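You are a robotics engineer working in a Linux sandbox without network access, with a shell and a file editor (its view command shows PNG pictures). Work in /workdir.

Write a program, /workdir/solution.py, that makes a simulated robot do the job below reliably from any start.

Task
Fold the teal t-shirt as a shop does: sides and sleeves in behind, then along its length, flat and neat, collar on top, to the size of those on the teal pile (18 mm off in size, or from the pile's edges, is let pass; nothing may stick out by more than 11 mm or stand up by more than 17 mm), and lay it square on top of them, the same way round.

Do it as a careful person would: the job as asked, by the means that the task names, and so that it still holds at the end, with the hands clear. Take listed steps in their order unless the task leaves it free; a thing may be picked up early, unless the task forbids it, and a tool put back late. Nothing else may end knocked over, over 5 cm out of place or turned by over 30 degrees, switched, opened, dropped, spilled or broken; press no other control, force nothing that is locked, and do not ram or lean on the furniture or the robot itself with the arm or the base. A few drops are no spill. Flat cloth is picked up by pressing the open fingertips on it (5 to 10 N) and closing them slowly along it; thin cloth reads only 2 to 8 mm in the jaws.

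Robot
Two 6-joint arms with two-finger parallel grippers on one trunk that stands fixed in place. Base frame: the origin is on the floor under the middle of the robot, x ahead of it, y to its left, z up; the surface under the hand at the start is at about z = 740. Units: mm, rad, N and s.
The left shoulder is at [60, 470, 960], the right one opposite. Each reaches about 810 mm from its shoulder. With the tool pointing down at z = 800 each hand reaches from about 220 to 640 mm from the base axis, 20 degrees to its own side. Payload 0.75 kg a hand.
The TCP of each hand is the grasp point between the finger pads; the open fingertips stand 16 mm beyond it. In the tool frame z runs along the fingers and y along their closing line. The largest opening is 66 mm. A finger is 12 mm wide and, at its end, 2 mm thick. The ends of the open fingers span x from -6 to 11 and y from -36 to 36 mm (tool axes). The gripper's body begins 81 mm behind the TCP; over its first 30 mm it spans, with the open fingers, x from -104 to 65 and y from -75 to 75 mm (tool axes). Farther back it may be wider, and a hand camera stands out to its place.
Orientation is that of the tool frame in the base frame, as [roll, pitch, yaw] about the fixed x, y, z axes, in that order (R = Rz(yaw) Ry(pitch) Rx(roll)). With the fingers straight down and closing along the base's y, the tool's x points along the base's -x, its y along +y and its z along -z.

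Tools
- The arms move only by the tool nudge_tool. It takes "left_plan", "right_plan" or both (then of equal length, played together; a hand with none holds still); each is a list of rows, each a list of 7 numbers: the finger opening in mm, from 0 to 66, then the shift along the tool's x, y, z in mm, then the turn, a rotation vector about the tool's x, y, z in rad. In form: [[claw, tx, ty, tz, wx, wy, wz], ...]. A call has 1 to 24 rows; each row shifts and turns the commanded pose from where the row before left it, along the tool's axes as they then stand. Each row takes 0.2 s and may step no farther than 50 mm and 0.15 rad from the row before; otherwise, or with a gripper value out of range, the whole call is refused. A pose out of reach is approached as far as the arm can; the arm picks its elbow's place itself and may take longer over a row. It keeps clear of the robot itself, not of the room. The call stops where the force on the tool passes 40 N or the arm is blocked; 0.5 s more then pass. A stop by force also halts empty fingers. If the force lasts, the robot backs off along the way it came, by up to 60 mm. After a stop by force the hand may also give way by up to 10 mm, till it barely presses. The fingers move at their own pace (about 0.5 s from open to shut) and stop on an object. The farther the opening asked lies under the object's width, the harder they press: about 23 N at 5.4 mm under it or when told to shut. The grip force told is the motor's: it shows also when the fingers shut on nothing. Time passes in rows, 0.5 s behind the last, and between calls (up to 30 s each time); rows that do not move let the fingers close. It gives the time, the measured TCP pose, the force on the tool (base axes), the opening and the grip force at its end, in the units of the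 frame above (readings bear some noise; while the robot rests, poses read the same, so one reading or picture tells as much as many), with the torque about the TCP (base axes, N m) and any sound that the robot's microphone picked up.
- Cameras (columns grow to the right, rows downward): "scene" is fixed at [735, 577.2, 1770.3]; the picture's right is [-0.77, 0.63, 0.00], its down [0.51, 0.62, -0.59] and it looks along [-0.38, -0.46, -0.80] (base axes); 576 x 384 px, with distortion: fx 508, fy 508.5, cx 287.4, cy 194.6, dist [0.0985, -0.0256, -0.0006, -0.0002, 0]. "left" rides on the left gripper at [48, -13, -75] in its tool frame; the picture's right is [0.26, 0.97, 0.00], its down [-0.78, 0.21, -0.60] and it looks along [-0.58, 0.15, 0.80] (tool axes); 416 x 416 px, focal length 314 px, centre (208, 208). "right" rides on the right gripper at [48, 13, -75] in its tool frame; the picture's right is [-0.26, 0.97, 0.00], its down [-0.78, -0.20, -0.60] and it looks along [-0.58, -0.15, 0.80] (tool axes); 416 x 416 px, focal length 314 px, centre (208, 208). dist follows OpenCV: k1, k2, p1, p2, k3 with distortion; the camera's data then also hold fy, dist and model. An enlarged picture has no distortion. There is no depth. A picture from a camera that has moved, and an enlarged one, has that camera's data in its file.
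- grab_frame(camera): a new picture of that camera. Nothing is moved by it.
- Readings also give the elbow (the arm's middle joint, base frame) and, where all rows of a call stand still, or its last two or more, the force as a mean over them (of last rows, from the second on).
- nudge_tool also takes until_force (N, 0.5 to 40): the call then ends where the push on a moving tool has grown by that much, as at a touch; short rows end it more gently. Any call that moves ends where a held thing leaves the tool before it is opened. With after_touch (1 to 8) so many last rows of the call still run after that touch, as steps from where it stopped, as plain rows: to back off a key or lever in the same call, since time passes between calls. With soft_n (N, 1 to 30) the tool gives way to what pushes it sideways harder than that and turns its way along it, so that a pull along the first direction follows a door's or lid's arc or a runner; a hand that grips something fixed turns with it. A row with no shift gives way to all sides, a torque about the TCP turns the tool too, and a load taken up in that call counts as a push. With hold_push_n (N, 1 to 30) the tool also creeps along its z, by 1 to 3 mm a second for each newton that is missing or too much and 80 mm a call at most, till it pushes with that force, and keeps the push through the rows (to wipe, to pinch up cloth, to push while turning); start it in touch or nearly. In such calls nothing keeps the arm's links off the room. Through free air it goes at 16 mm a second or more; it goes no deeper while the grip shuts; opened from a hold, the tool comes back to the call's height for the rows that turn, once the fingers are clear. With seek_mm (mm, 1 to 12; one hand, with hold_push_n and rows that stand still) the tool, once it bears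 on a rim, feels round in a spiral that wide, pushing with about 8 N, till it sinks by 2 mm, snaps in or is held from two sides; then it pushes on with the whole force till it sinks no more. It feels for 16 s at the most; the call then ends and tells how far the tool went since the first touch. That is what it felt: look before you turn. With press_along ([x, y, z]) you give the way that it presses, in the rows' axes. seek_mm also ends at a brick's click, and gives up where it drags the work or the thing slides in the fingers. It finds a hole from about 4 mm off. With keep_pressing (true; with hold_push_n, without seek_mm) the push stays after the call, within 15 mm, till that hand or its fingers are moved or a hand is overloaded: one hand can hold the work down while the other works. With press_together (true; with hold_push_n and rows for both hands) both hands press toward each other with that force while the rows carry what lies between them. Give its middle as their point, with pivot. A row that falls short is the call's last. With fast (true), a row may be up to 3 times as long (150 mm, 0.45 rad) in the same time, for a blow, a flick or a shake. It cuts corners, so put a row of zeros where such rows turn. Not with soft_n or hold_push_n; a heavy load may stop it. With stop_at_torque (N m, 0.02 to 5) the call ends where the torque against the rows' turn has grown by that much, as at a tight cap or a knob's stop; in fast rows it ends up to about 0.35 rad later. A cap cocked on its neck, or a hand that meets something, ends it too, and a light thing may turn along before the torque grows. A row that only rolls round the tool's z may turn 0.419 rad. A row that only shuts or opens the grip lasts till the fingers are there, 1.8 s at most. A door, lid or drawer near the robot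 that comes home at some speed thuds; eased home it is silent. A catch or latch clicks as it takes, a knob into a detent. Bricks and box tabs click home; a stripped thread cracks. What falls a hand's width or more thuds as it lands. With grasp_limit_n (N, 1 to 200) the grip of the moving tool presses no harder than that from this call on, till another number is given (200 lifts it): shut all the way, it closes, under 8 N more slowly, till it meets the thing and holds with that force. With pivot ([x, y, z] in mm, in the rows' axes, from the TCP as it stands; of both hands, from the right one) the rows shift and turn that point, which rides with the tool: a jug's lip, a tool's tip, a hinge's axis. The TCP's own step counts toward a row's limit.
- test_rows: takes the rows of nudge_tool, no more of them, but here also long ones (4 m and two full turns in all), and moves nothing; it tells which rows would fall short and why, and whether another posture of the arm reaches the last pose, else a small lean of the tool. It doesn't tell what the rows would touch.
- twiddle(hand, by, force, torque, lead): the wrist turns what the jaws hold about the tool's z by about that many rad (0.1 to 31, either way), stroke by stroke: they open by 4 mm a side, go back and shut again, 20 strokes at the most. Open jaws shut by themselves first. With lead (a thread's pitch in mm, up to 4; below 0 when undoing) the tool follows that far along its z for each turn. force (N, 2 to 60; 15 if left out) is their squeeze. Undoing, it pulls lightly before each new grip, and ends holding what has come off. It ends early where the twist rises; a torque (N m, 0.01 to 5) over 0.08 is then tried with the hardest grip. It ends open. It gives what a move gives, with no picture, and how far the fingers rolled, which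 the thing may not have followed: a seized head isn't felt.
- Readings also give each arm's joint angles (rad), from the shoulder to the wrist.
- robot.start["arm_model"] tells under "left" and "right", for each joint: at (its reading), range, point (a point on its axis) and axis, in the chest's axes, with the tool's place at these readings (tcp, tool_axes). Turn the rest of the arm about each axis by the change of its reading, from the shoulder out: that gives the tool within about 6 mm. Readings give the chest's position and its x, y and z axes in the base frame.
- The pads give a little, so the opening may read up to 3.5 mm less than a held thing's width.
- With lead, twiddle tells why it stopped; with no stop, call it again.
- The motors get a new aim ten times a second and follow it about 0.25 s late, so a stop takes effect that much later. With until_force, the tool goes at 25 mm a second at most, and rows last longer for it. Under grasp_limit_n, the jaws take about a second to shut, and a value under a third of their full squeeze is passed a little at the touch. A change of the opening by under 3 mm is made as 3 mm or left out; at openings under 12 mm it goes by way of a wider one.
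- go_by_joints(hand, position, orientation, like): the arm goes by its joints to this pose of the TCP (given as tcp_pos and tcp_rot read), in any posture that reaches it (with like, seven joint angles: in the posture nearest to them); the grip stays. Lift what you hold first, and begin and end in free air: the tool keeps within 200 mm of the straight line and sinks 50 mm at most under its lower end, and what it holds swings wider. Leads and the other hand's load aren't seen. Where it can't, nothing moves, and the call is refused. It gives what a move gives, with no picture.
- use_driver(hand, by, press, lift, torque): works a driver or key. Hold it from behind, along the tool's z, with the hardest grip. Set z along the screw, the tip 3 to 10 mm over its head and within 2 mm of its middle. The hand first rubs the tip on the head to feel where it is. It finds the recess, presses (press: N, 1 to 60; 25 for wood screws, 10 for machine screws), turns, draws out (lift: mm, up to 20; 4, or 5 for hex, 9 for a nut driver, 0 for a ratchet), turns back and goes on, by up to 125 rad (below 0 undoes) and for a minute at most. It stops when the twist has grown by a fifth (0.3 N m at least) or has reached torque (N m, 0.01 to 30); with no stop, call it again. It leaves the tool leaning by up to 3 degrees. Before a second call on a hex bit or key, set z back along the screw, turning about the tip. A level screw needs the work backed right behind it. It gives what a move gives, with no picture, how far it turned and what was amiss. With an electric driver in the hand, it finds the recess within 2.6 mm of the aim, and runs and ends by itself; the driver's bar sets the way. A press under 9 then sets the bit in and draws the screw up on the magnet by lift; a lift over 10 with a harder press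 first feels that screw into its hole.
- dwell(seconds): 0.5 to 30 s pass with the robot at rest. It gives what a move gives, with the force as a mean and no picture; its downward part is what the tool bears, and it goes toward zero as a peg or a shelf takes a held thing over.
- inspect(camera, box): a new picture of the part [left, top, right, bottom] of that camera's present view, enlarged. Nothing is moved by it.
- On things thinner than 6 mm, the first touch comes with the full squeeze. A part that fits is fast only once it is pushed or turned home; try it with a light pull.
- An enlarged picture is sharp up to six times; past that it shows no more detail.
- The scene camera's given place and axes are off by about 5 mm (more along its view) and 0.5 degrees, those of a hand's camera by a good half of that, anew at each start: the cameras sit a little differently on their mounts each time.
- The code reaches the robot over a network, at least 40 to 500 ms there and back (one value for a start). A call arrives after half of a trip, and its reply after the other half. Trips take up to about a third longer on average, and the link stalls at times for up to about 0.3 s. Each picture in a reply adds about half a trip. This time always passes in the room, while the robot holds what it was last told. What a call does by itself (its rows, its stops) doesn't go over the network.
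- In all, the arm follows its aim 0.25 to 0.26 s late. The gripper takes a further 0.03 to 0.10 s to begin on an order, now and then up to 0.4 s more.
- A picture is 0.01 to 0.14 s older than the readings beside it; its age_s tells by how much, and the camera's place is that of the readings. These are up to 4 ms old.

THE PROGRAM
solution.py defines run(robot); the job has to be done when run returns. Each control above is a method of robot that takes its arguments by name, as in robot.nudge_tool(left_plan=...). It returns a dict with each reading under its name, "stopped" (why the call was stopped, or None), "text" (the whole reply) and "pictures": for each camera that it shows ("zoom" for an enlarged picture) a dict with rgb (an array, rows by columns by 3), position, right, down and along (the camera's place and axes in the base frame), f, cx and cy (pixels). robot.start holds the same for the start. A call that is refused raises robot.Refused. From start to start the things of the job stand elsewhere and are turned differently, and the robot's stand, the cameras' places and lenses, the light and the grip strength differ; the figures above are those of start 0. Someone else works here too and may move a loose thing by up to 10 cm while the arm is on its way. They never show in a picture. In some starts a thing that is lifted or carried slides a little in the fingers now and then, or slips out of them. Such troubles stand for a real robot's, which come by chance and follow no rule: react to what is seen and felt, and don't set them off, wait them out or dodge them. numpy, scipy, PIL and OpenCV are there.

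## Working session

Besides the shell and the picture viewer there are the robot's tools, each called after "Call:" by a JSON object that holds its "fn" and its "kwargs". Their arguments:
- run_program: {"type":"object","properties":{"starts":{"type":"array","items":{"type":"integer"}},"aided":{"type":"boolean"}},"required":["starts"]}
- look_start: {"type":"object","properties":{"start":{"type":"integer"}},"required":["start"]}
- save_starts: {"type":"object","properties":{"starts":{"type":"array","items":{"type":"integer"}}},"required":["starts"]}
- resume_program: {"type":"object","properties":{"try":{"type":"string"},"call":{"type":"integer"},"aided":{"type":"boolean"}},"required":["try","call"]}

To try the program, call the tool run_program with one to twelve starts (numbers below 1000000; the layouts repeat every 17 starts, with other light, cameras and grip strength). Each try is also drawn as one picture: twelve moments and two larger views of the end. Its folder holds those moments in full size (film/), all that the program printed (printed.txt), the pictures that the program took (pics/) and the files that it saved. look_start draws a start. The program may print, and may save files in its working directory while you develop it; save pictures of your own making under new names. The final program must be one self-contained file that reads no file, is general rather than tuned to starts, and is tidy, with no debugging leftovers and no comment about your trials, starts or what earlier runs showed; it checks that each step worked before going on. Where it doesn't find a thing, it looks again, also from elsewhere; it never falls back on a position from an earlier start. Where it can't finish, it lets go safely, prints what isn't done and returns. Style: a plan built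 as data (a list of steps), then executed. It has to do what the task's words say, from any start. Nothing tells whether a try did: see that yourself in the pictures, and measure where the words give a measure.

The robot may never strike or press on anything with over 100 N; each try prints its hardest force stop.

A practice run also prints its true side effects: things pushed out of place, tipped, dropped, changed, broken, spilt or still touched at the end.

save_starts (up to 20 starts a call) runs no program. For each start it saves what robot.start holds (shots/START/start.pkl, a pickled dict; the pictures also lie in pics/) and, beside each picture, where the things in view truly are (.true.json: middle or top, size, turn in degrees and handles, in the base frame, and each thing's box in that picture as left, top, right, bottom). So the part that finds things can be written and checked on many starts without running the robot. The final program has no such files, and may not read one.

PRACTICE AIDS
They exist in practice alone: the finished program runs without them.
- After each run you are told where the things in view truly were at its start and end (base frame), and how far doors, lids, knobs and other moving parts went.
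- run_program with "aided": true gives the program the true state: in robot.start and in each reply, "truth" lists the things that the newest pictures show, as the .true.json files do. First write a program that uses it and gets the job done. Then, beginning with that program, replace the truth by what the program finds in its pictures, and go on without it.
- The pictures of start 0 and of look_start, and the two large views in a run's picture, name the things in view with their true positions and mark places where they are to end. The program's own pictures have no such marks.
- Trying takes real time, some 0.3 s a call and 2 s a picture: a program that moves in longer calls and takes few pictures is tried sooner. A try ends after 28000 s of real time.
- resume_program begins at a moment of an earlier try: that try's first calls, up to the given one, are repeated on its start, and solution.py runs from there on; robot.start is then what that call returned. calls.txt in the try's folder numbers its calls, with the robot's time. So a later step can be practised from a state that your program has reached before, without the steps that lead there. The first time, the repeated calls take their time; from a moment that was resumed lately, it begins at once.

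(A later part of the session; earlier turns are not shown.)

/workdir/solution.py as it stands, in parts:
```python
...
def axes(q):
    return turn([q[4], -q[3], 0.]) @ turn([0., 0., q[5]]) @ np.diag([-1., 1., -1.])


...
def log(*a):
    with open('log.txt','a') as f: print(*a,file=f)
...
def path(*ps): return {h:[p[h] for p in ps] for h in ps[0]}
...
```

View /tmp/a.png

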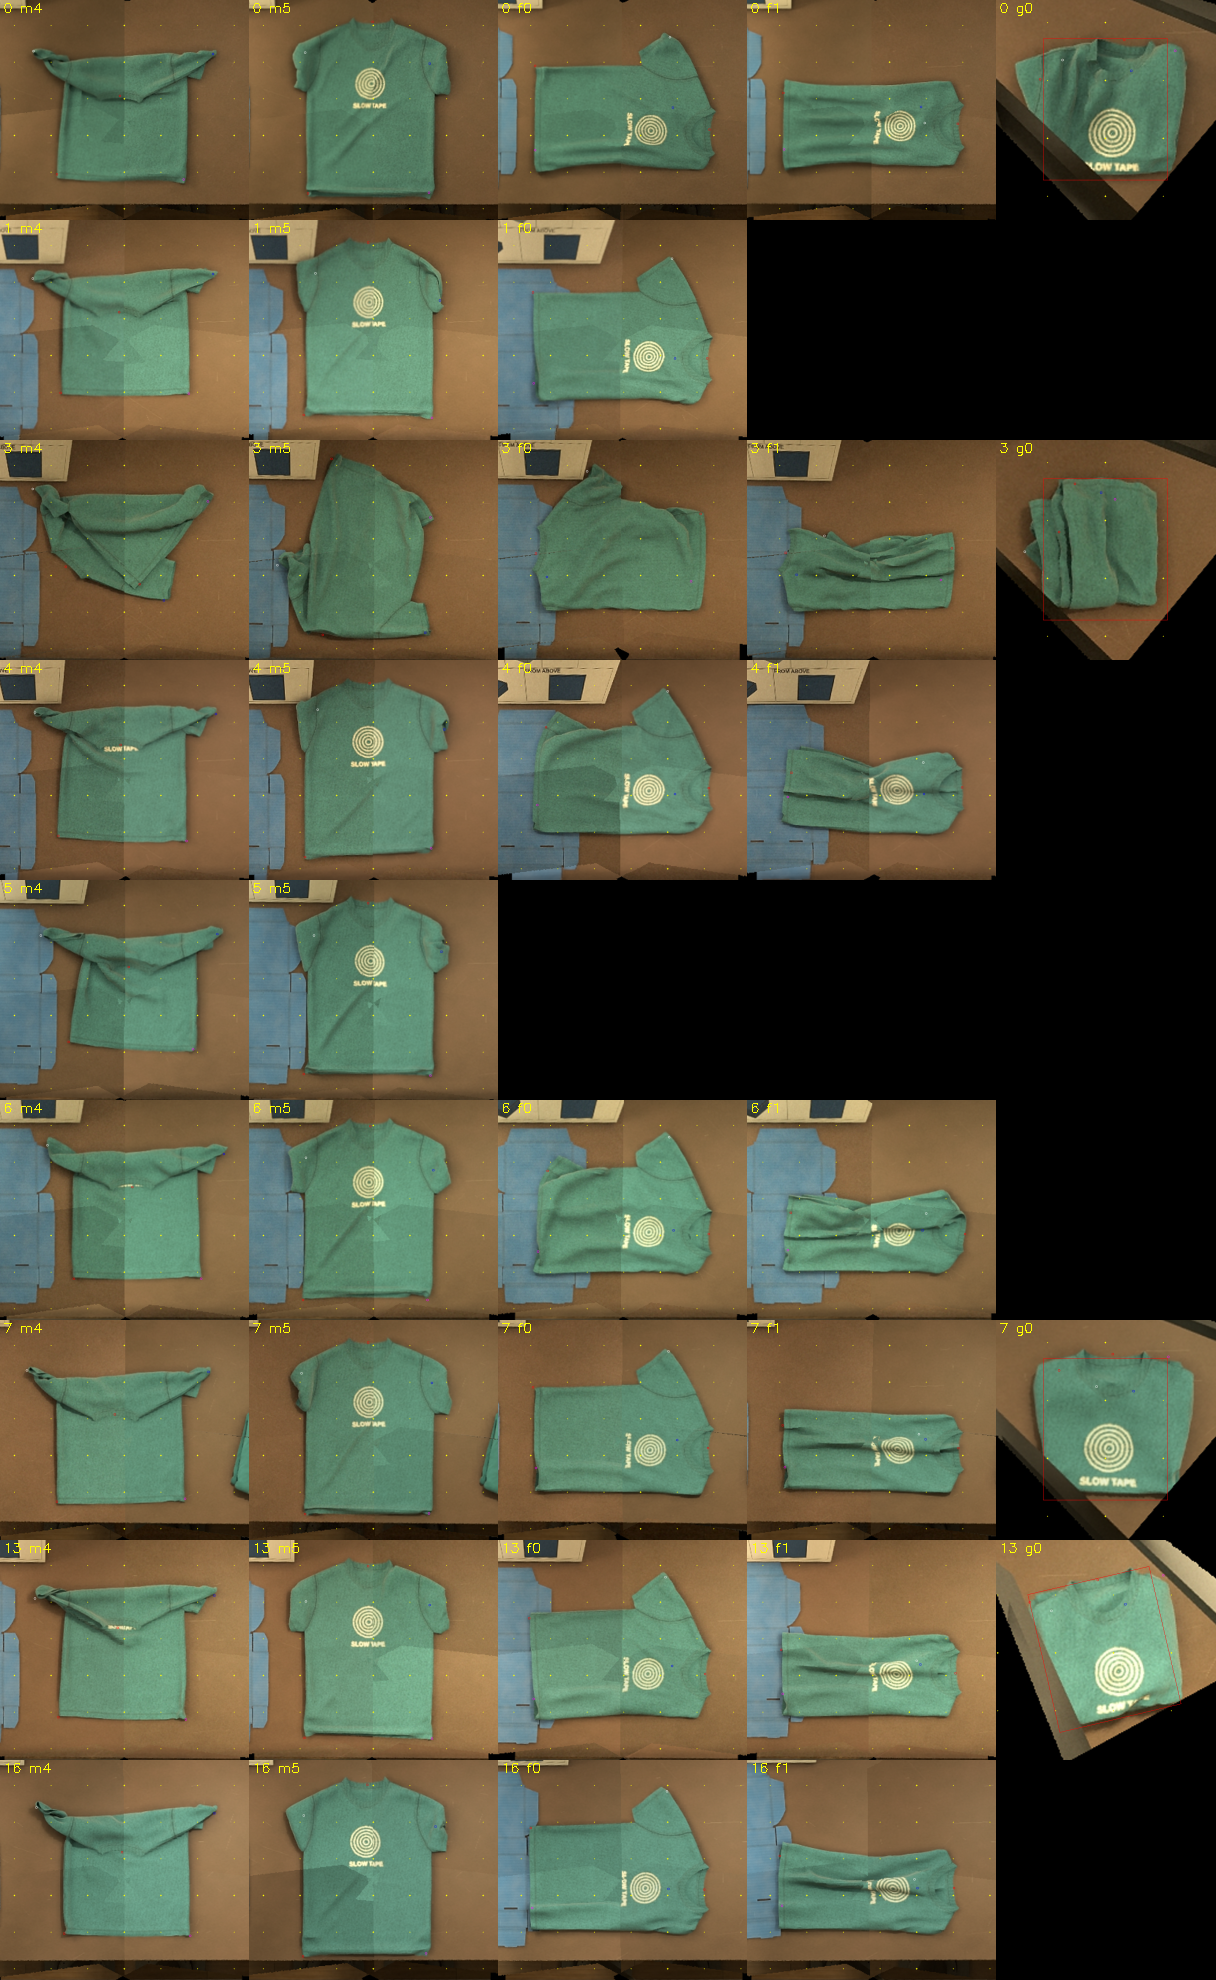

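View /workdir/runs/014_start13/film.png

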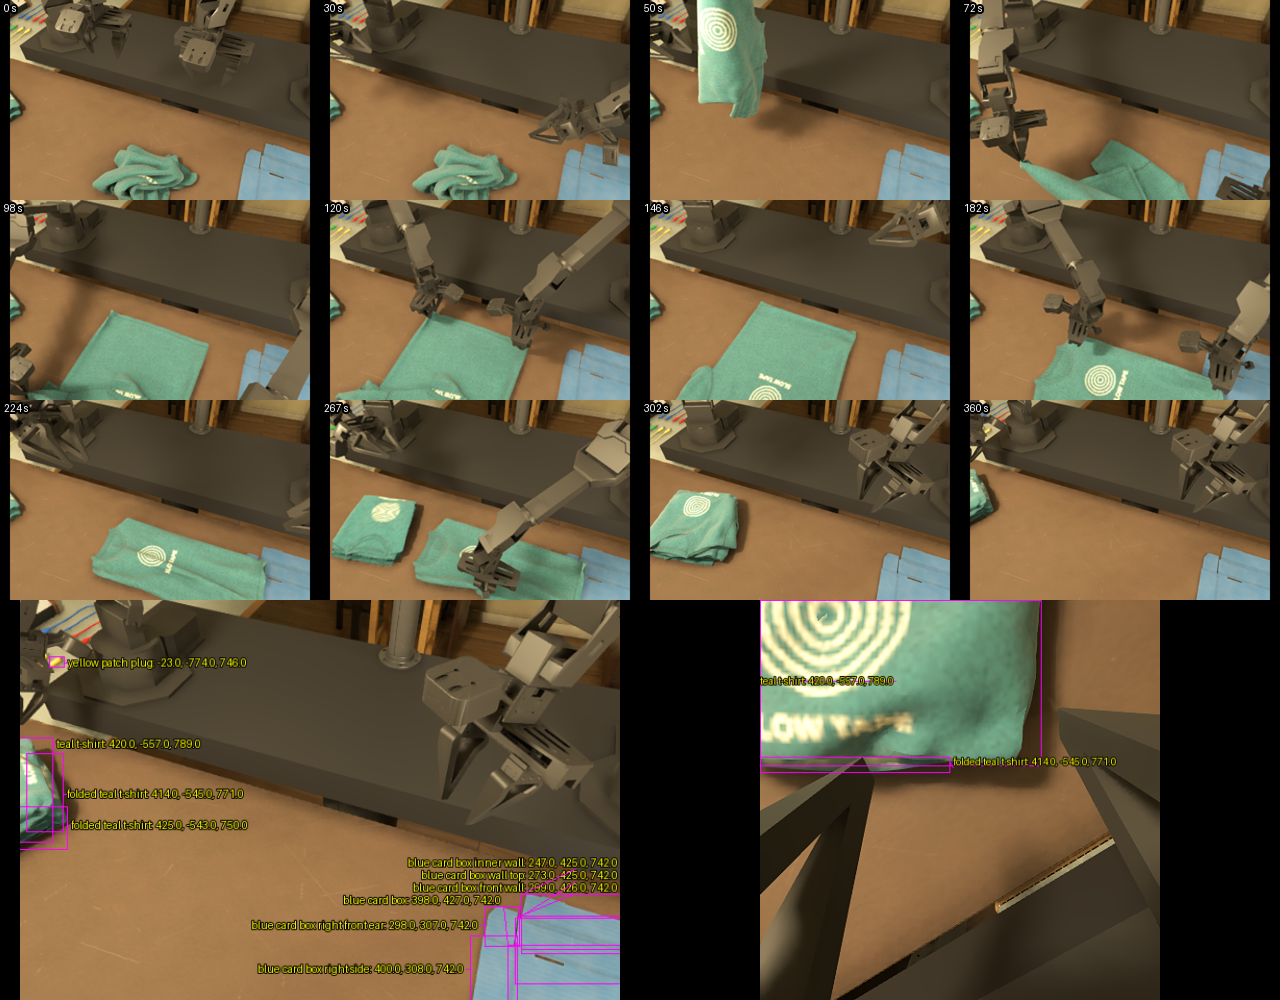

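```bash
cd /workdir && awk '/^HEM/{f=1} f' runs/014_start13/log.txt | cut -c1-260 | head -120; cat runs/014_start13/printed.txt | head -20
```

```text
HEM {'left': array([291.14285714, 173.14285714]), 'right': array([ 283.14285714, -165.14285714])} 338.3802956582962
TAKE left [308. 159.] [0.02 1.  ] 0
TAKE right [ 300. -152.] [0.02 1.  ] 0
 t 118.7   | l [310. 163. 849.] [ 0.   -0.04 -1.46] err [1. 3. 4.] F [-1.5, 1.8, 0.1] gap 32.0 | r [ 303. -156.  846.] [-0.    0.04  1.42] err [ 1. -3.  2.] F [-0.7, -2.0, -0.5] gap 32.0
 t 120.1   | l [313. 158. 779.] [ 0.01 -0.01 -1.58] err [ 6. -1.  7.] F [-0.2, -0.1, 0.4] gap 32.0 | r [ 305. -150.  776.] [0.01 0.01 1.54] err [4. 2. 4.] F [0.6, 0.7, 1.0] gap 32.0
 t 127.1   | l [308. 156. 757.] [ 0.01 -0.02 -1.59] err [ 6. -4.  6.] F [-0.3, 0.0, 8.3] gap 2.9 | r [ 301. -148.  759.] [0.01 0.02 1.55] err [5. 5. 4.] F [0.3, 0.7, 7.9] gap 2.4
   pinch miss [ 0.53 -3.19  1.46  0.01 -0.02  0.  ]
   pinch miss [0.61 3.21 2.83 0.01 0.02 0.  ]
 t 132.5   | l [ 712.  165. 1217.] [ 1.16 -0.86 -1.57] err [ 0. -2.  1.] F [-3.5, 0.9, -0.9] gap 2.6 | r [ 712. -165. 1214.] [1.16 0.85 1.56] err [-1.  1. -3.] F [-4.6, -0.8, -1.8] gap 2.4
 t 137.3   | l [270. 174. 795.] [ 0.01 -0.31 -1.57] err [ 5. -2. 10.] F [0.2, -0.5, 0.7] gap 2.4 | r [ 269. -147.  795.] [0.01 0.31 1.57] err [ 4.  1. 10.] F [0.4, 0.6, 0.8] gap 2.3
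 t 138.3   | l [258. 174. 760.] [ 0.01 -0.16 -1.56] err [4. 1. 7.] F [-0.2, 1.6, 3.1] gap 2.4 | r [ 257. -148.  760.] [0.01 0.16 1.57] err [ 3. -2.  8.] F [-0.9, -2.4, 3.9] gap 2.3
 t 139.6   | l [256. 173. 759.] [ 0.01 -0.15 -1.57] err [18. -0.  6.] F [0.2, 0.6, 2.1] gap 15.4 | r [ 257. -147.  760.] [0.01 0.16 1.57] err [19. -1.  7.] F [0.0, -1.0, 3.8] gap 15.1
 t 140.8   | l [251. 179. 875.] [-0.   -0.14 -1.57] err [13.  5. -3.] F [-0.5, 0.6, -1.0] gap 46.4 | r [ 252. -151.  874.] [-0.    0.14  1.57] err [14. -5. -4.] F [0.5, 0.2, -1.6] gap 46.1
 t 146.2   | l [ 349.  193. 1175.] [-0.01 -0.86  1.3 ] err [10.  2.  2.] F [-1.8, 1.0, -2.5] gap 66.0 | r [ 351. -194. 1174.] [-0.01  0.86 -1.3 ] err [11. -4.  1.] F [-2.1, -0.5, -1.7] gap 66.0
  view 23 left
  view 24 right
 t 148.0   | l [ 484.  191. 1150.] [ 0.22 -0.88  1.17] err [7. 1. 2.] F [-2.8, 0.2, -1.1] gap 66.0 | r [ 486. -192. 1148.] [ 0.21  0.88 -1.17] err [ 9. -2.  1.] F [-2.7, -0.9, -1.5] gap 66.0
  view 25 left
  view 26 right
  TRUTH {'centre': [479.0, 16.0, 744.0], 'corners': [[227.0, -161.0, 742.0], [628.0, -193.0, 745.0], [641.0, 210.0, 749.0], [230.0, 187.0, 748.0]], 'top_z': 762.0, 'own_corners': [[230.0, 187.0, 748.0], [227.0, -161.0, 742.0], [592.0, -154.0, 745.0], [601.0, 1
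FRAME [238.48806029  12.0997828 ] [ 0.99997463 -0.00712274] 347.6198840570375
LINE [230.00273152 -95.8425166 ] [684.01921451 -99.07643899]
 t 150.0   | r [ 516. -280. 1034.] [ 0.16  1.21 -1.09] err [13. -1.  5.] F [0.2, 0.2, 1.2] gap 66.0
TAKE left [248. -96.] [ 1.   -0.01] 0
 t 153.4   | l [262. -96. 779.] [ 0.05  0.   -0.01] err [15.  0.  7.] F [-0.1, 1.5, 0.5] gap 38.0
 t 160.4   | l [252. -99. 756.] [ 0.07 -0.02 -0.01] err [20. -3.  3.] F [0.7, 0.3, 8.5] gap 4.6
   pinch miss [ 5.16 -2.98 -0.29  0.02 -0.02  0.  ]
TAKE right [663. -99.] [ 1.   -0.01] 0.25
 t 164.8   | r [ 664. -104.  768.] [0.71 0.17 0.24] err [11. -2.  0.] F [-4.5, -3.9, 1.2] gap 38.0
 t 172.0   | r [660. -97. 760.] [0.75 0.2  0.23] err [20.  3.  6.] F [-2.6, -2.0, 7.9] gap 4.0
   pinch miss [ 8.02  4.86  8.71  0.02  0.02 -0.01]
PAIR [462.39706109 -96.54292694] 417.7750388476942 3.1544376417810422
 t 177.4   | l [ 690.  316. 1123.] [ 0.69 -0.19 -1.59] err [12. -2. -1.] F [-0.5, -1.0, 0.7] gap 4.3 | r [ 691. -114. 1107.] [ 0.91  0.54 -1.35] err [ 14.  -2. -12.] F [-4.4, -3.1, -2.3] gap 3.4
 t 178.2   | l [ 690.  316. 1123.] [ 0.69 -0.19 -1.59] err [12. -2. -1.] F [-0.6, -0.8, 0.3] gap 4.3 | r [ 691. -114. 1107.] [ 0.91  0.54 -1.35] err [ 14.  -2. -12.] F [-3.7, -2.4, -0.9] gap 3.4
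 t 182.4   | l [378. 315. 788.] [-0.01 -0.   -1.59] err [14. -1. -3.] F [2.2, -0.6, -1.9] gap 4.1 | r [ 378. -102.  775.] [-0.01 -0.41 -1.34] err [ 14.  -3. -15.] F [3.1, 5.0, -1.3] gap 3.4
 t 183.6   | l [331. 314. 765.] [ 0.   -0.01 -1.59] err [17. -1.  0.] F [3.4, -0.3, 1.2] gap 4.1 | r [ 339. -102.  762.] [ 0.01 -0.39 -1.35] err [25. -2. -2.] F [3.4, 2.0, 6.7] gap 3.4
 t 184.3   | l [314. 315. 765.] [ 0.   -0.01 -1.59] err [17. -1. -0.] F [3.1, -0.7, 0.9] gap 4.1 | r [318. -99. 762.] [ 0.01 -0.4  -1.35] err [24. -2. -3.] F [4.2, 3.2, 5.7] gap 3.4
 t 185.7   | l [278. 315. 764.] [-0.   -0.01 -1.58] err [17. -1. -1.] F [2.0, -0.7, -0.5] gap 41.8 | r [283. -99. 763.] [ 0.02 -0.39 -1.36] err [25. -2. -2.] F [4.0, 2.0, 6.7] gap 42.5
 t 187.1   | l [272. 319. 890.] [-0.01 -0.   -1.59] err [11.  3. -5.] F [-0.1, 0.8, -0.3] gap 41.6 | r [ 272. -101.  880.] [-0.   -0.41 -1.36] err [ 14.  -5. -15.] F [1.3, -0.5, -1.6] gap 42.2
 t 192.4   | l [ 346.  299. 1159.] [-0.01 -0.82  1.18] err [ 9.  3. -3.] F [-2.4, -0.3, -1.3] gap 65.6 | r [ 349.  -88. 1145.] [-0.02  0.79 -1.32] err [ 13.  -2. -17.] F [-0.1, 1.2, -0.8] gap 66.0
 t 193.2   | l [ 349.  298. 1170.] [-0.01 -0.87  1.3 ] err [ 9.  2. -3.] F [-2.1, -0.4, -1.3] gap 65.6 | r [ 353.  -87. 1156.] [-0.02  0.84 -1.32] err [ 13.  -1. -17.] F [0.6, 0.1, -1.0] gap 66.0
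  view 27 left
  view 28 right
 t 194.9   | l [ 485.  296. 1144.] [ 0.22 -0.88  1.17] err [ 8.  1. -3.] F [-3.8, -0.4, -1.7] gap 65.6 | r [ 483.  -90. 1146.] [ 0.22  0.87 -1.17] err [ 7. -4. -2.] F [-3.0, -2.0, -1.3] gap 66.0
  view 29 left
  view 30 right
  TRUTH {'centre': [423.0, 97.0, 745.0], 'corners': [[274.0, 343.0, 752.0], [282.0, -100.0, 748.0], [674.0, -8.0, 743.0], [562.0, 354.0, 745.0]], 'top_z': 766.0, 'own_corners': [[555.0, 357.0, 751.0], [336.0, 345.0, 745.0], [426.0, -32.0, 742.0], [667.0, -15.0
LINE [289.50324675 105.        ] [-0.01581651  0.99987491] [ 508.93042199 -109.94807706] [501.62328613 351.98847285] -287.2675574901436
TAKE left [502. 334.] [-0.02  1.  ] 0
TAKE right [509. -89.] [-0.02  1.  ] 0
 t 200.9   | l [511. 335. 831.] [-0.01 -0.01 -1.54] err [ 9.  1. -0.] F [-2.9, 1.6, 2.0] gap 37.6 | r [520. -92. 832.] [-0.01  0.    1.57] err [11. -3.  1.] F [-4.6, -4.0, -0.6] gap 38.0
 t 201.8   | l [516. 334. 776.] [ 0.   -0.01 -1.55] err [14.  0.  4.] F [0.6, -0.1, 0.9] gap 37.6 | r [522. -91. 777.] [-0.    0.01  1.58] err [13. -2.  5.] F [0.8, 0.8, 0.1] gap 38.0
 t 209.2   | l [506. 333. 762.] [ 0.02 -0.02 -1.55] err [18. -1.  7.] F [1.3, 0.5, 9.2] gap 3.8 | r [511. -89. 759.] [0.01 0.01 1.58] err [15. -2.  4.] F [-2.4, -3.2, 7.8] gap 3.8
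   pinch miss [ 3.89 -1.36  5.81  0.02 -0.02  0.  ]
   pinch miss [ 2.1  -0.17  2.75  0.01  0.01 -0.01]
PAIR [508.44267389 121.70280468] 421.3781251076232 1.5820360800071067
 t 212.0   | l [359. 333. 916.] [-0.01 -0.01 -1.55] err [14.  1.  2.] F [3.1, -1.4, -0.1] gap 3.6 | r [361. -95. 905.] [-0.01 -0.01  1.58] err [11. -2. -9.] F [2.9, 4.6, 0.0] gap 3.7
 t 215.1   | l [505. 330. 768.] [-0.36 -0.01 -1.55] err [ 9. -4.  4.] F [-4.4, 0.4, 0.6] gap 3.6 | r [505. -92. 764.] [-0.2   0.13  1.58] err [ 7.  1. -0.] F [0.6, -0.3, 0.7] gap 3.7
 t 215.8   | l [499. 332. 762.] [-0.36 -0.01 -1.56] err [13. -6.  2.] F [4.4, -1.4, 3.2] gap 3.7 | r [501. -94. 760.] [-0.21  0.13  1.57] err [10. -0. -5.] F [6.1, 4.2, 2.1] gap 3.7
 t 217.0   | l [504. 332. 766.] [-0.36 -0.01 -1.56] err [ 4. -6.  6.] F [-5.1, -0.4, 4.6] gap 41.3 | r [503. -92. 765.] [-0.21  0.13  1.58] err [-3.  1.  0.] F [-5.0, -2.8, 1.3] gap 42.1
 t 218.4   | l [505. 336. 879.] [-0.38 -0.01 -1.56] err [  5.  -2. -10.] F [0.3, -1.0, -1.2] gap 41.8 | r [503. -93. 880.] [-0.16  0.16  1.59] err [ -2.   1. -15.] F [0.1, 1.2, -1.3] gap 42.1
 t 223.6   | l [ 487.  297. 1143.] [ 0.21 -0.88  1.16] err [11.  2. -4.] F [2.8, -0.3, 1.1] gap 65.8 | r [ 482.  -81. 1138.] [ 0.2   0.85 -1.16] err [  6.   5. -10.] F [2.4, 1.7, 1.8] gap 66.0
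  view 31 left
  view 32 right
 t 225.2   | l [ 351.  303. 1175.] [ 0.   -0.87  1.31] err [11.  7.  2.] F [1.6, -0.1, 1.1] gap 65.8 | r [ 350.  -85. 1171.] [-0.01  0.85 -1.31] err [11.  0. -2.] F [2.7, 2.3, 1.6] gap 66.0
  view 33 left
  view 34 right
  TRUTH {'centre': [397.0, 95.0, 748.0], 'corners': [[286.0, 347.0, 749.0], [285.0, -104.0, 748.0], [500.0, -104.0, 753.0], [509.0, 348.0, 748.0]], 'top_z': 769.0, 'own_corners': [[469.0, 350.0, 745.0], [350.0, 345.0, 745.0], [429.0, -31.0, 741.0], [439.0, -21
STRIP [398.3667549  110.73324113] [-0.00312342  0.99999512] [array([7.43137870e-03, 1.07510106e+02]), array([-7.45148937e-03, -1.07511963e+02])] -242.93906277650288 233.0735515555147
 t 229.5   | r [ 489. -577. 1189.] [ 0.9  -0.22 -3.12] err [4. 1. 4.] F [0.0, 0.2, 0.4] gap 66.0
  view 35 right
  SLAB {'centre': [456.0, -570.0, 771.0], 'size': [215.0, 244.0, 21.0], 'yaw': -110.0, 'tilt': 0, 'foot_top_z': [761.0, 781.0]}
  SLAB {'centre': [466.0, -568.0, 750.0], 'size': [215.0, 244.0, 21.0], 'yaw': -112.0, 'tilt': 0, 'foot_top_z': [738.0, 762.0]}
PILE [ 458. -572.] -0.359 234.0823211669922 209.503662109375
PUSH [ 4.5774e+02 -5.7203e+02 -3.6000e-01] [ 3.90e+02 -2.87e+02  2.50e-01] 296 -> 7 1 -48.00000000000001 [ 3.9492e+02 -2.8452e+02  1.9000e-01]
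 t 235.1   | r [ 461. -682. 1005.] [ 0.32  0.07 -0.16] err [ 2.  5. -2.] F [-2.4, 2.3, -1.6] gap 66.0
 t 238.7   | r [ 452. -724.  781.] [0.06 0.2  1.21] err [1. 2. 3.] F [-0.1, -0.1, 0.2] gap 66.0
 t 239.5   | r [ 452. -724.  765.] [0.06 0.2  1.21] err [1. 4. 2.] F [-1.0, -0.1, 0.4] gap 66.0
 t 242.9   | r [ 467. -398.  766.] [-0.05  0.2   1.75] err [ 3. -6.  2.] F [2.9, -1.6, 2.5] gap 66.0
 t 243.6   | r [ 465. -391.  766.] [-0.06  0.2   1.75] err [ 3. -6.  2.] F [2.8, -1.1, 1.6] gap 66.0
 t 245.0   | r [ 466. -422.  887.] [-0.08  0.2   1.77] err [-3.  3. -7.] F [0.5, 0.6, -0.7] gap 66.0
 t 250.4   | r [ 440. -317. 1094.] [ 0.53  0.37 -1.16] err [ 4. -2. -5.] F [0.4, -0.6, -0.4] gap 66.0
 t 252.9   | r [ 430. -271. 1180.] [ 0.79  0.44 -2.38] err [ 7. -2. -6.] F [0.7, -0.3, -1.7] gap 66.0
  view 36 right
  SLAB {'centre': [403.0, -282.0, 771.0], 'size': [215.0, 244.0, 21.0], 'yaw': -75.0, 'tilt': 0, 'foot_top_z': [761.0, 781.0]}
  SLAB {'centre': [417.0, -281.0, 750.0], 'size': [215.0, 244.0, 21.0], 'yaw': -77.0, 'tilt': 0, 'foot_top_z': [738.0, 762.0]}
PILE [ 406. -284.] 0.23 232.98080444335938 210.7724151611328
PUSH [ 4.0626e+02 -2.8447e+02  2.3000e-01] [ 3.90e+02 -2.87e+02  2.50e-01] 8 -> 1 2 -3.9333333333333327 [ 3.8859e+02 -2.8790e+02  2.5000e-01]
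 t 255.8   | r [ 348. -211. 1028.] [ 0.11  1.03 -1.2 ] err [2. 1. 8.] F [-0.1, 0.5, 1.6] gap 66.0
TAKE left [474. 108.] [1. 0.] 0
 t 261.2   | l [432. 179. 954.] [-0.01 -0.31 -1.56] err [5. 5. 3.] F [-2.6, 1.8, -0.4] gap 33.8
 t 264.8   | l [484. 110. 780.] [ 0.   -0.01 -3.13] err [10.  2.  8.] F [-0.6, 0.3, 1.8] gap 33.8
 t 267.1   | l [478. 107. 759.] [ 0.02 -0.01 -3.13] err [14.  1.  8.] F [1.5, 0.2, 6.3] gap 2.8
   pinch miss [ 3.83 -1.18  3.36  0.02 -0.01  0.01]
TAKE right [322. 108.] 0.0031234288217691307 0.45
TAKE right [322. 108.] 0.15312342882176913 0.45
 t 271.3   | r [317. 103. 771.] [0.43 0.06 0.16] err [ 2. -4.  1.] F [-1.0, -5.4, 0.6] gap 34.0
 t 278.2   | r [321. 110. 762.] [0.45 0.07 0.15] err [ 7. -0.  6.] F [0.0, -5.0, 8.0] gap 3.1
   pinch miss [ 5.49  3.56  8.04  0.01  0.   -0.  ]
PAIR [402.79700158 108.88402261] 150.51703616391603 -0.030016099302274002
 t 281.0   | l [483. -19. 993.] [ 0.23 -0.4  -2.94] err [  8.   3. -22.] F [0.6, -0.7, -1.7] gap 2.6 | r [ 323.  -52. 1008.] [0.41 0.05 0.21] err [ 2.  3. -8.] F [2.4, 4.1, 0.2] gap 3.0
 t 285.4   | l [ 536. -159. 1028.] [ 0.76 -1.23 -1.31] err [ 7.  2. -5.] F [-2.9, 0.5, 1.9] gap 2.3 | r [ 576. -325. 1042.] [-0.01  0.13  1.84] err [ 4.  2. -5.] F [-4.2, -0.6, -2.6] gap 2.9
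 t 289.2   | l [ 299. -219.  812.] [ 0.22 -0.69 -1.3 ] err [13.  4. -3.] F [0.7, 0.4, 0.5] gap 2.3 | r [ 326. -383.  818.] [-0.05  0.12  1.84] err [ 2.  1. -1.] F [1.9, 0.5, -0.5] gap 2.9
 t 290.0   | l [ 288. -221.  807.] [ 0.21 -0.69 -1.3 ] err [ 16.   5. -11.] F [1.6, -5.5, -0.8] gap 2.3 | r [ 323. -384.  819.] [-0.05  0.12  1.84] err [ 1.  2. -0.] F [2.4, 0.6, -1.3] gap 2.9
 t 291.5   | l [ 262. -225.  799.] [ 0.21 -0.68 -1.3 ] err [ 13.   7. -19.] F [2.0, -8.2, -1.3] gap 38.3 | r [ 300. -389.  820.] [-0.05  0.12  1.84] err [1. 2. 1.] F [1.5, 0.1, -0.7] gap 37.8
 t 292.9   | l [ 260. -228.  922.] [ 0.23 -0.74 -1.3 ] err [ 11.   4. -25.] F [1.0, -4.0, -1.2] gap 38.2 | r [ 298. -391.  946.] [-0.06  0.12  1.84] err [-0.  1. -3.] F [0.1, 1.0, -1.5] gap 37.8
 t 298.3   | l [ 342.   64. 1027.] [ 0.27 -0.48 -0.97] err [ 5. -2. -5.] F [1.9, -2.9, -0.2] gap 38.2 | r [ 416. -324. 1121.] [ 0.44  0.24 -0.58] err [ 5. -2. -6.] F [1.1, -0.5, -0.7] gap 37.8
 t 301.9   | l [ 386.  198. 1047.] [ 0.3  -0.26 -0.71] err [ 6. -2. -3.] F [2.5, -2.1, 0.9] gap 38.2 | r [ 442. -270. 1180.] [ 0.81  0.43 -2.39] err [ 8. -1. -6.] F [2.3, 0.5, 1.4] gap 37.8
  view 37 right
  TRUTH {'centre': [409.0, -286.0, 791.0], 'corners': [[280.0, -217.0, 796.0], [312.0, -414.0, 789.0], [534.0, -386.0, 758.0], [488.0, -145.0, 762.0]], 'top_z': 818.0, 'own_corners': [[487.0, -155.0, 756.0], [534.0, -386.0, 758.0], [484.0, -321.0, 792.0], [473
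PUSH [ 4.0626e+02 -2.8447e+02  2.3000e-01] [ 4.5774e+02 -5.7203e+02 -3.6000e-01] 301 -> 12 3 -9.599999999999998 [ 4.5055e+02 -5.6988e+02 -4.2000e-01]
 t 306.5   | r [ 362. -138.  780.] [ 0.09 -0.44 -1.33] err [-1.  2.  4.] F [-0.9, 1.3, 0.4] gap 37.8
 t 307.3   | r [ 362. -141.  764.] [ 0.09 -0.44 -1.33] err [-1.  1.  3.] F [0.0, -0.1, 0.6] gap 37.8
 t 312.6   | r [ 489. -435.  760.] [-0.19 -0.41 -1.95] err [-1.  7. -2.] F [-0.7, 1.3, 1.3] gap 37.8
 t 313.5   | r [ 492. -447.  759.] [-0.19 -0.41 -1.98] err [-0.  7. -3.] F [1.0, 2.0, 0.5] gap 37.8
 t 314.3   | r [ 490. -452.  759.] [-0.2  -0.41 -1.98] err [-2. 10. -9.] F [3.3, 1.8, 0.0] gap 37.7
 t 315.7   | r [ 507. -428.  884.] [-0.23 -0.41 -1.99] err [ -1.  -2. -14.] F [0.4, 0.0, -1.6] gap 37.8
 t 319.0   | r [ 489. -577. 1173.] [ 0.87 -0.22 -3.13] err [  7.   1. -13.] F [2.1, 0.4, 0.1] gap 65.8
  view 38 right
  SLAB {'centre': [414.0, -545.0, 771.0], 'size': [215.0, 244.0, 21.0], 'yaw': -124.0, 'tilt': 0, 'foot_top_z': [761.0, 781.0]}
trouble a hand fell short of its aim
```

```bash
cd /workdir && cat > /tmp/c1.py <<'E'
import re,glob,numpy as np,sys
sys.path.insert(0,'/workdir')
import solution as S
np.set_printoptions(suppress=True,precision=2,linewidth=200)
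BODY=np.array([[-104,35,-81],[-104,-35,-81],[70,35,-70],[70,-35,-70],[20,75,-81],[20,-75,-81],[-20,75,-81],[-20,-75,-81],[20,75,-111],[20,-75,-111],[75,35,-100],[75,-35,-100]],float)
out=[]
for f in sorted(glob.glob('runs/01[2-7]*/log.txt')):
    for l in open(f):
        for m in re.finditer(r'\| ([lr]) \[([^\]]*)\] \[([^\]]*)\] err \[([^\]]*)\] F \[([^\]]*)\] gap (\S+)',l):
            q=np.array([float(v) for v in (m[2]+' '+m[3]).split()]); P=q[:3]+BODY@S.axes(q).T
            d=np.hypot(np.maximum(P[:,0]-172,0),np.maximum(P[:,2]-830,0)); w=q[:3]-200*S.axes(q)[:,2]
            if d.min()<42: out.append((d.min().round(),f[5:-8],l.split()[1],l.split()[2][:6],m[1],q,d.argmin(),w.round(),m[4],m[6]))
for o in sorted(out,key=lambda o:o[0])[:60]: print(*o)
E
python3 /tmp/c1.py
```

```text
0.0 012_start0 195.7 | r [256.   126.   760.     0.16   0.17   0.76] 2 [224.  92. 955.]  6. 10. 10. 4.2
0.0 012_start11 180.6 | r [249.   126.   758.     0.15   0.15   0.79] 2 [219.  96. 954.] 10.  9. 10. 28.1
0.0 012_start11 248.7 | l [228.    92.   768.     0.    -0.3   -1.05] 3 [228. 151. 959.] 11. 14. -2. 2.0
0.0 012_start11 248.7 | r [237.   -56.   767.     0.01   0.32   0.76] 2 [ 235. -119.  957.]  9.  2. -3. 4.3
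0.0 012_start11 249.9 | l [225.    89.   768.     0.    -0.31  -1.05] 3 [225. 150. 958.] 19. 12. -2. 29.7
0.0 012_start11 249.9 | r [227.   -56.   765.     0.     0.31   0.76] 2 [ 227. -117.  955.] 11.  3. -6. 30.0
0.0 012_start13 268.6 | l [233.    70.   771.     0.01  -0.31  -1.03] 3 [231. 131. 961.] 17.  6.  0. 2.5
0.0 012_start13 268.6 | r [240.   -73.   765.     0.02   0.33   0.77] 2 [ 236. -138.  954.] 18. -1. -8. 4.1
0.0 012_start13 269.9 | l [228.    71.   768.     0.01  -0.31  -1.02] 3 [226. 132. 958.] 24.  7. -3. 9.4
0.0 012_start13 269.9 | r [238.   -74.   764.     0.02   0.33   0.76] 2 [ 234. -139.  953.] 29. -1. -9. 10.0
0.0 012_start4 311.8 | l [244.    64.   768.     0.01  -0.31  -0.79] 3 [242. 125. 958.]  3.  5. -3. 2.8
0.0 012_start4 311.8 | r [239.   -84.   773.     0.01   0.31   1.02] 2 [ 237. -145.  963.] 5. 0. 2. 3.5
0.0 012_start4 312.9 | l [241.    64.   768.     0.01  -0.31  -0.79] 3 [239. 125. 958.]  2.  9. -6. 2.8
0.0 012_start4 312.9 | r [235.   -83.   771.     0.01   0.31   1.03] 2 [ 233. -144.  961.] 5. 1. 2. 3.5
0.0 012_start4 314.4 stoppe l [233.    62.   767.     0.    -0.3   -0.79] 3 [233. 121. 958.]  6.  6. -7. 30.4
0.0 012_start4 314.4 stoppe r [226.   -84.   768.     0.     0.3    1.03] 2 [ 226. -143.  959.]  8. -0. -1. 30.2
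0.0 014_start0 156.2 | l [245.   -98.   772.     0.16   0.02  -0.01] 3 [ 213. -102.  969.]  0.  2. -0. 29.9
0.0 014_start0 159.1 | l [ 248.   -106.    762.      0.17   -0.01   -0.  ] 2 [ 214. -104.  959.]  4. -4.  3. 3.4
0.0 014_start11 157.2 | l [ 248.   -101.    760.      0.1    -0.      0.02] 2 [ 228. -101.  959.]  5. -2.  7. 38.0
0.0 014_start3 165.9 | l [246.   -43.   753.     0.01  -0.01  -0.14] 3 [244. -41. 953.]  7. -2. -0. 3.2
0.0 014_start5 160.2 | l [ 255.   -105.    762.      0.22   -0.03   -0.01] 2 [211. -99. 957.] -1. -9. 11. 4.3
0.0 015_start0 159.9 | l [ 243.   -100.    770.      0.21   -0.01    0.01] 2 [201. -98. 966.] 15. -4. 17. 34.1
0.0 015_start1 180.7 | l [251.   -97.   765.     0.21  -0.01  -0.01] 2 [209. -95. 961.] 20. -2. 17. 33.8
0.0 015_start11 148.6 | l [253.   -97.   764.     0.21   0.     0.02] 2 [211. -97. 960.] 25. -0.  8. 33.7
0.0 015_start6 170.1 | l [ 260.   -102.    762.      0.2    -0.06   -0.26] 3 [220. -90. 958.] 23. -5. 13. 33.7
0.0 015_start7 167.2 | l [248.   -96.   761.     0.17  -0.    -0.  ] 2 [214. -96. 958.] 19. -3.  7. 33.9
1.0 012_start11 247.9 | r [243.   -52.   772.     0.01   0.32   0.76] 2 [ 241. -115.  962.] 7. 3. 1. 4.3
1.0 013_start7 282.0 | r [258.   -39.   757.     0.13   0.11   0.69] 2 [232. -61. 954.]  9.  3. -2. 4.3
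1.0 015_start0 159.1 | l [ 239.   -100.    777.      0.21    0.01    0.  ] 3 [ 197. -102.  973.]  5. -2.  5. 34.1
2.0 012_start0 179.3 | l [244.   138.   761.     0.01  -0.29  -1.57] 5 [242. 195. 953.]  4. -1.  4. 42.1
2.0 012_start0 193.2 | r [258.   127.   776.     0.15   0.14   0.76] 2 [228.  99. 972.] 9. 1. 7. 28.1
2.0 012_start11 190.9 | r [251.    60.   766.    -0.01   0.71   0.79] 10 [253. -70. 918.]  1. 12. -2. 30.0
2.0 013_start1 300.9 | l [252.    59.   759.     0.05  -0.28   0.18] 2 [242. 114. 951.] -2. -0. -5. 3.4
2.0 013_start7 274.9 | r [258.   -44.   771.     0.12   0.1    0.69] 2 [234. -64. 969.]  5. -1. -1. 31.6
2.0 015_start13 157.1 | l [252.   -94.   756.     0.11  -0.01   0.02] 2 [230. -92. 955.] 21. -3.  2. 4.6
2.0 015_start4 167.3 | l [256.   -97.   766.     0.17  -0.02  -0.03] 3 [222. -93. 963.] 18. -4. 13. 34.1
3.0 012_start0 179.3 | r [ 249.   -140.    762.      0.01    0.31    1.56] 4 [ 247. -201.  952.] 10. -1.  5. 42.1
3.0 012_start11 179.3 | r [250.   126.   779.     0.14   0.15   0.8 ] 2 [222.  96. 975.] 11. -0.  9. 28.1
3.0 012_start11 189.5 | r [252.    69.   761.    -0.01   0.7    0.78] 10 [254. -60. 914.]  2.  9. -6. 3.0
3.0 014_start1 179.4 | l [ 253.   -100.    759.      0.12   -0.01    0.01] 2 [229. -98. 958.] 18. -4.  8. 3.1
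3.0 014_start5 153.0 | l [ 253.   -104.    779.      0.21   -0.01   -0.01] 2 [ 211. -102.  975.] -2. -5.  7. 30.0
3.0 014_start7 197.4 | r [ 285.   -158.    764.      0.36   -0.4    -1.35] 9 [216. -82. 936.]  28.   1. -11. 41.8
4.0 012_start0 221.1 | l [ 247.   -136.    763.      0.01   -0.29   -1.6 ] 5 [245. -79. 955.] -2.  4. -7. 33.8
4.0 012_start0 232.1 | l [249.   -62.   770.    -0.01  -0.69  -1.61] 5 [251.  65. 924.] -2.  2.  2. 3.1
4.0 012_start11 165.6 | r [ 250.   -145.    762.     -0.      0.31    1.56] 4 [ 250. -206.  952.] 14. -1.  5. 33.0
4.0 012_start5 182.2 | r [259.   122.   760.     0.15   0.15   0.79] 2 [229.  92. 956.] 14. 10.  8. 27.8
4.0 015_start11 147.8 | l [259.   -96.   775.     0.2    0.01   0.01] 2 [219. -98. 971.] 16.  0.  3. 33.7
4.0 015_start16 165.4 | l [259.   -94.   761.     0.21   0.     0.01] 2 [217. -94. 957.] 25. -2.  9. 34.0
4.0 015_start7 166.3 | l [252.   -97.   776.     0.16   0.    -0.01] 3 [220. -97. 973.] 11. -2.  5. 33.9
5.0 012_start0 233.1 | l [250.   -61.   769.    -0.01  -0.69  -1.61] 5 [252.  66. 923.] -4.  5.  3. 3.1
5.0 012_start0 234.5 | l [250.   -53.   765.    -0.02  -0.69  -1.61] 5 [254.  74. 919.] -4.  1. -1. 29.9
5.0 012_start11 188.7 | r [255.    79.   769.    -0.     0.7    0.79] 10 [255. -50. 922.]  3. 10.  1. 3.0
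5.0 012_start15 207.5 | r [251.    37.   761.    -0.01   0.69   1.6 ] 4 [253. -90. 915.] 15. -3. -4. 30.4
5.0 012_start16 228.5 | l [276.    44.   765.     0.04   0.61  -2.33] 1 [268. -71. 929.] 11. 15.  2. 4.4
5.0 012_start16 230.2 | l [277.    41.   762.     0.05   0.59  -2.33] 1 [268. -70. 928.] 11. 24. -1. 20.2
5.0 012_start7 177.2 | l [248.   159.   763.     0.    -0.29  -1.57] 5 [248. 216. 955.] 12.  1. -0. 33.3
5.0 014_start13 160.4 | l [252.   -99.   756.     0.07  -0.02  -0.01] 3 [238. -95. 955.] 20. -3.  3. 4.6
5.0 014_start16 324.7 | l [ 278.   -200.    810.      0.53   -0.46   -1.28] 5 [ 180. -115.  963.] 28.  2. -9. 2.4
5.0 015_start4 187.3 | r [ 272.   -156.    761.      0.26   -0.3    -1.1 ] 5 [221. -98. 945.] 21. -1. -5. 38.2
5.0 015_start9 168.4 | l [262.   -98.   766.     0.25   0.     0.01] 2 [213. -98. 960.] 27. -4. 10. 34.1
```

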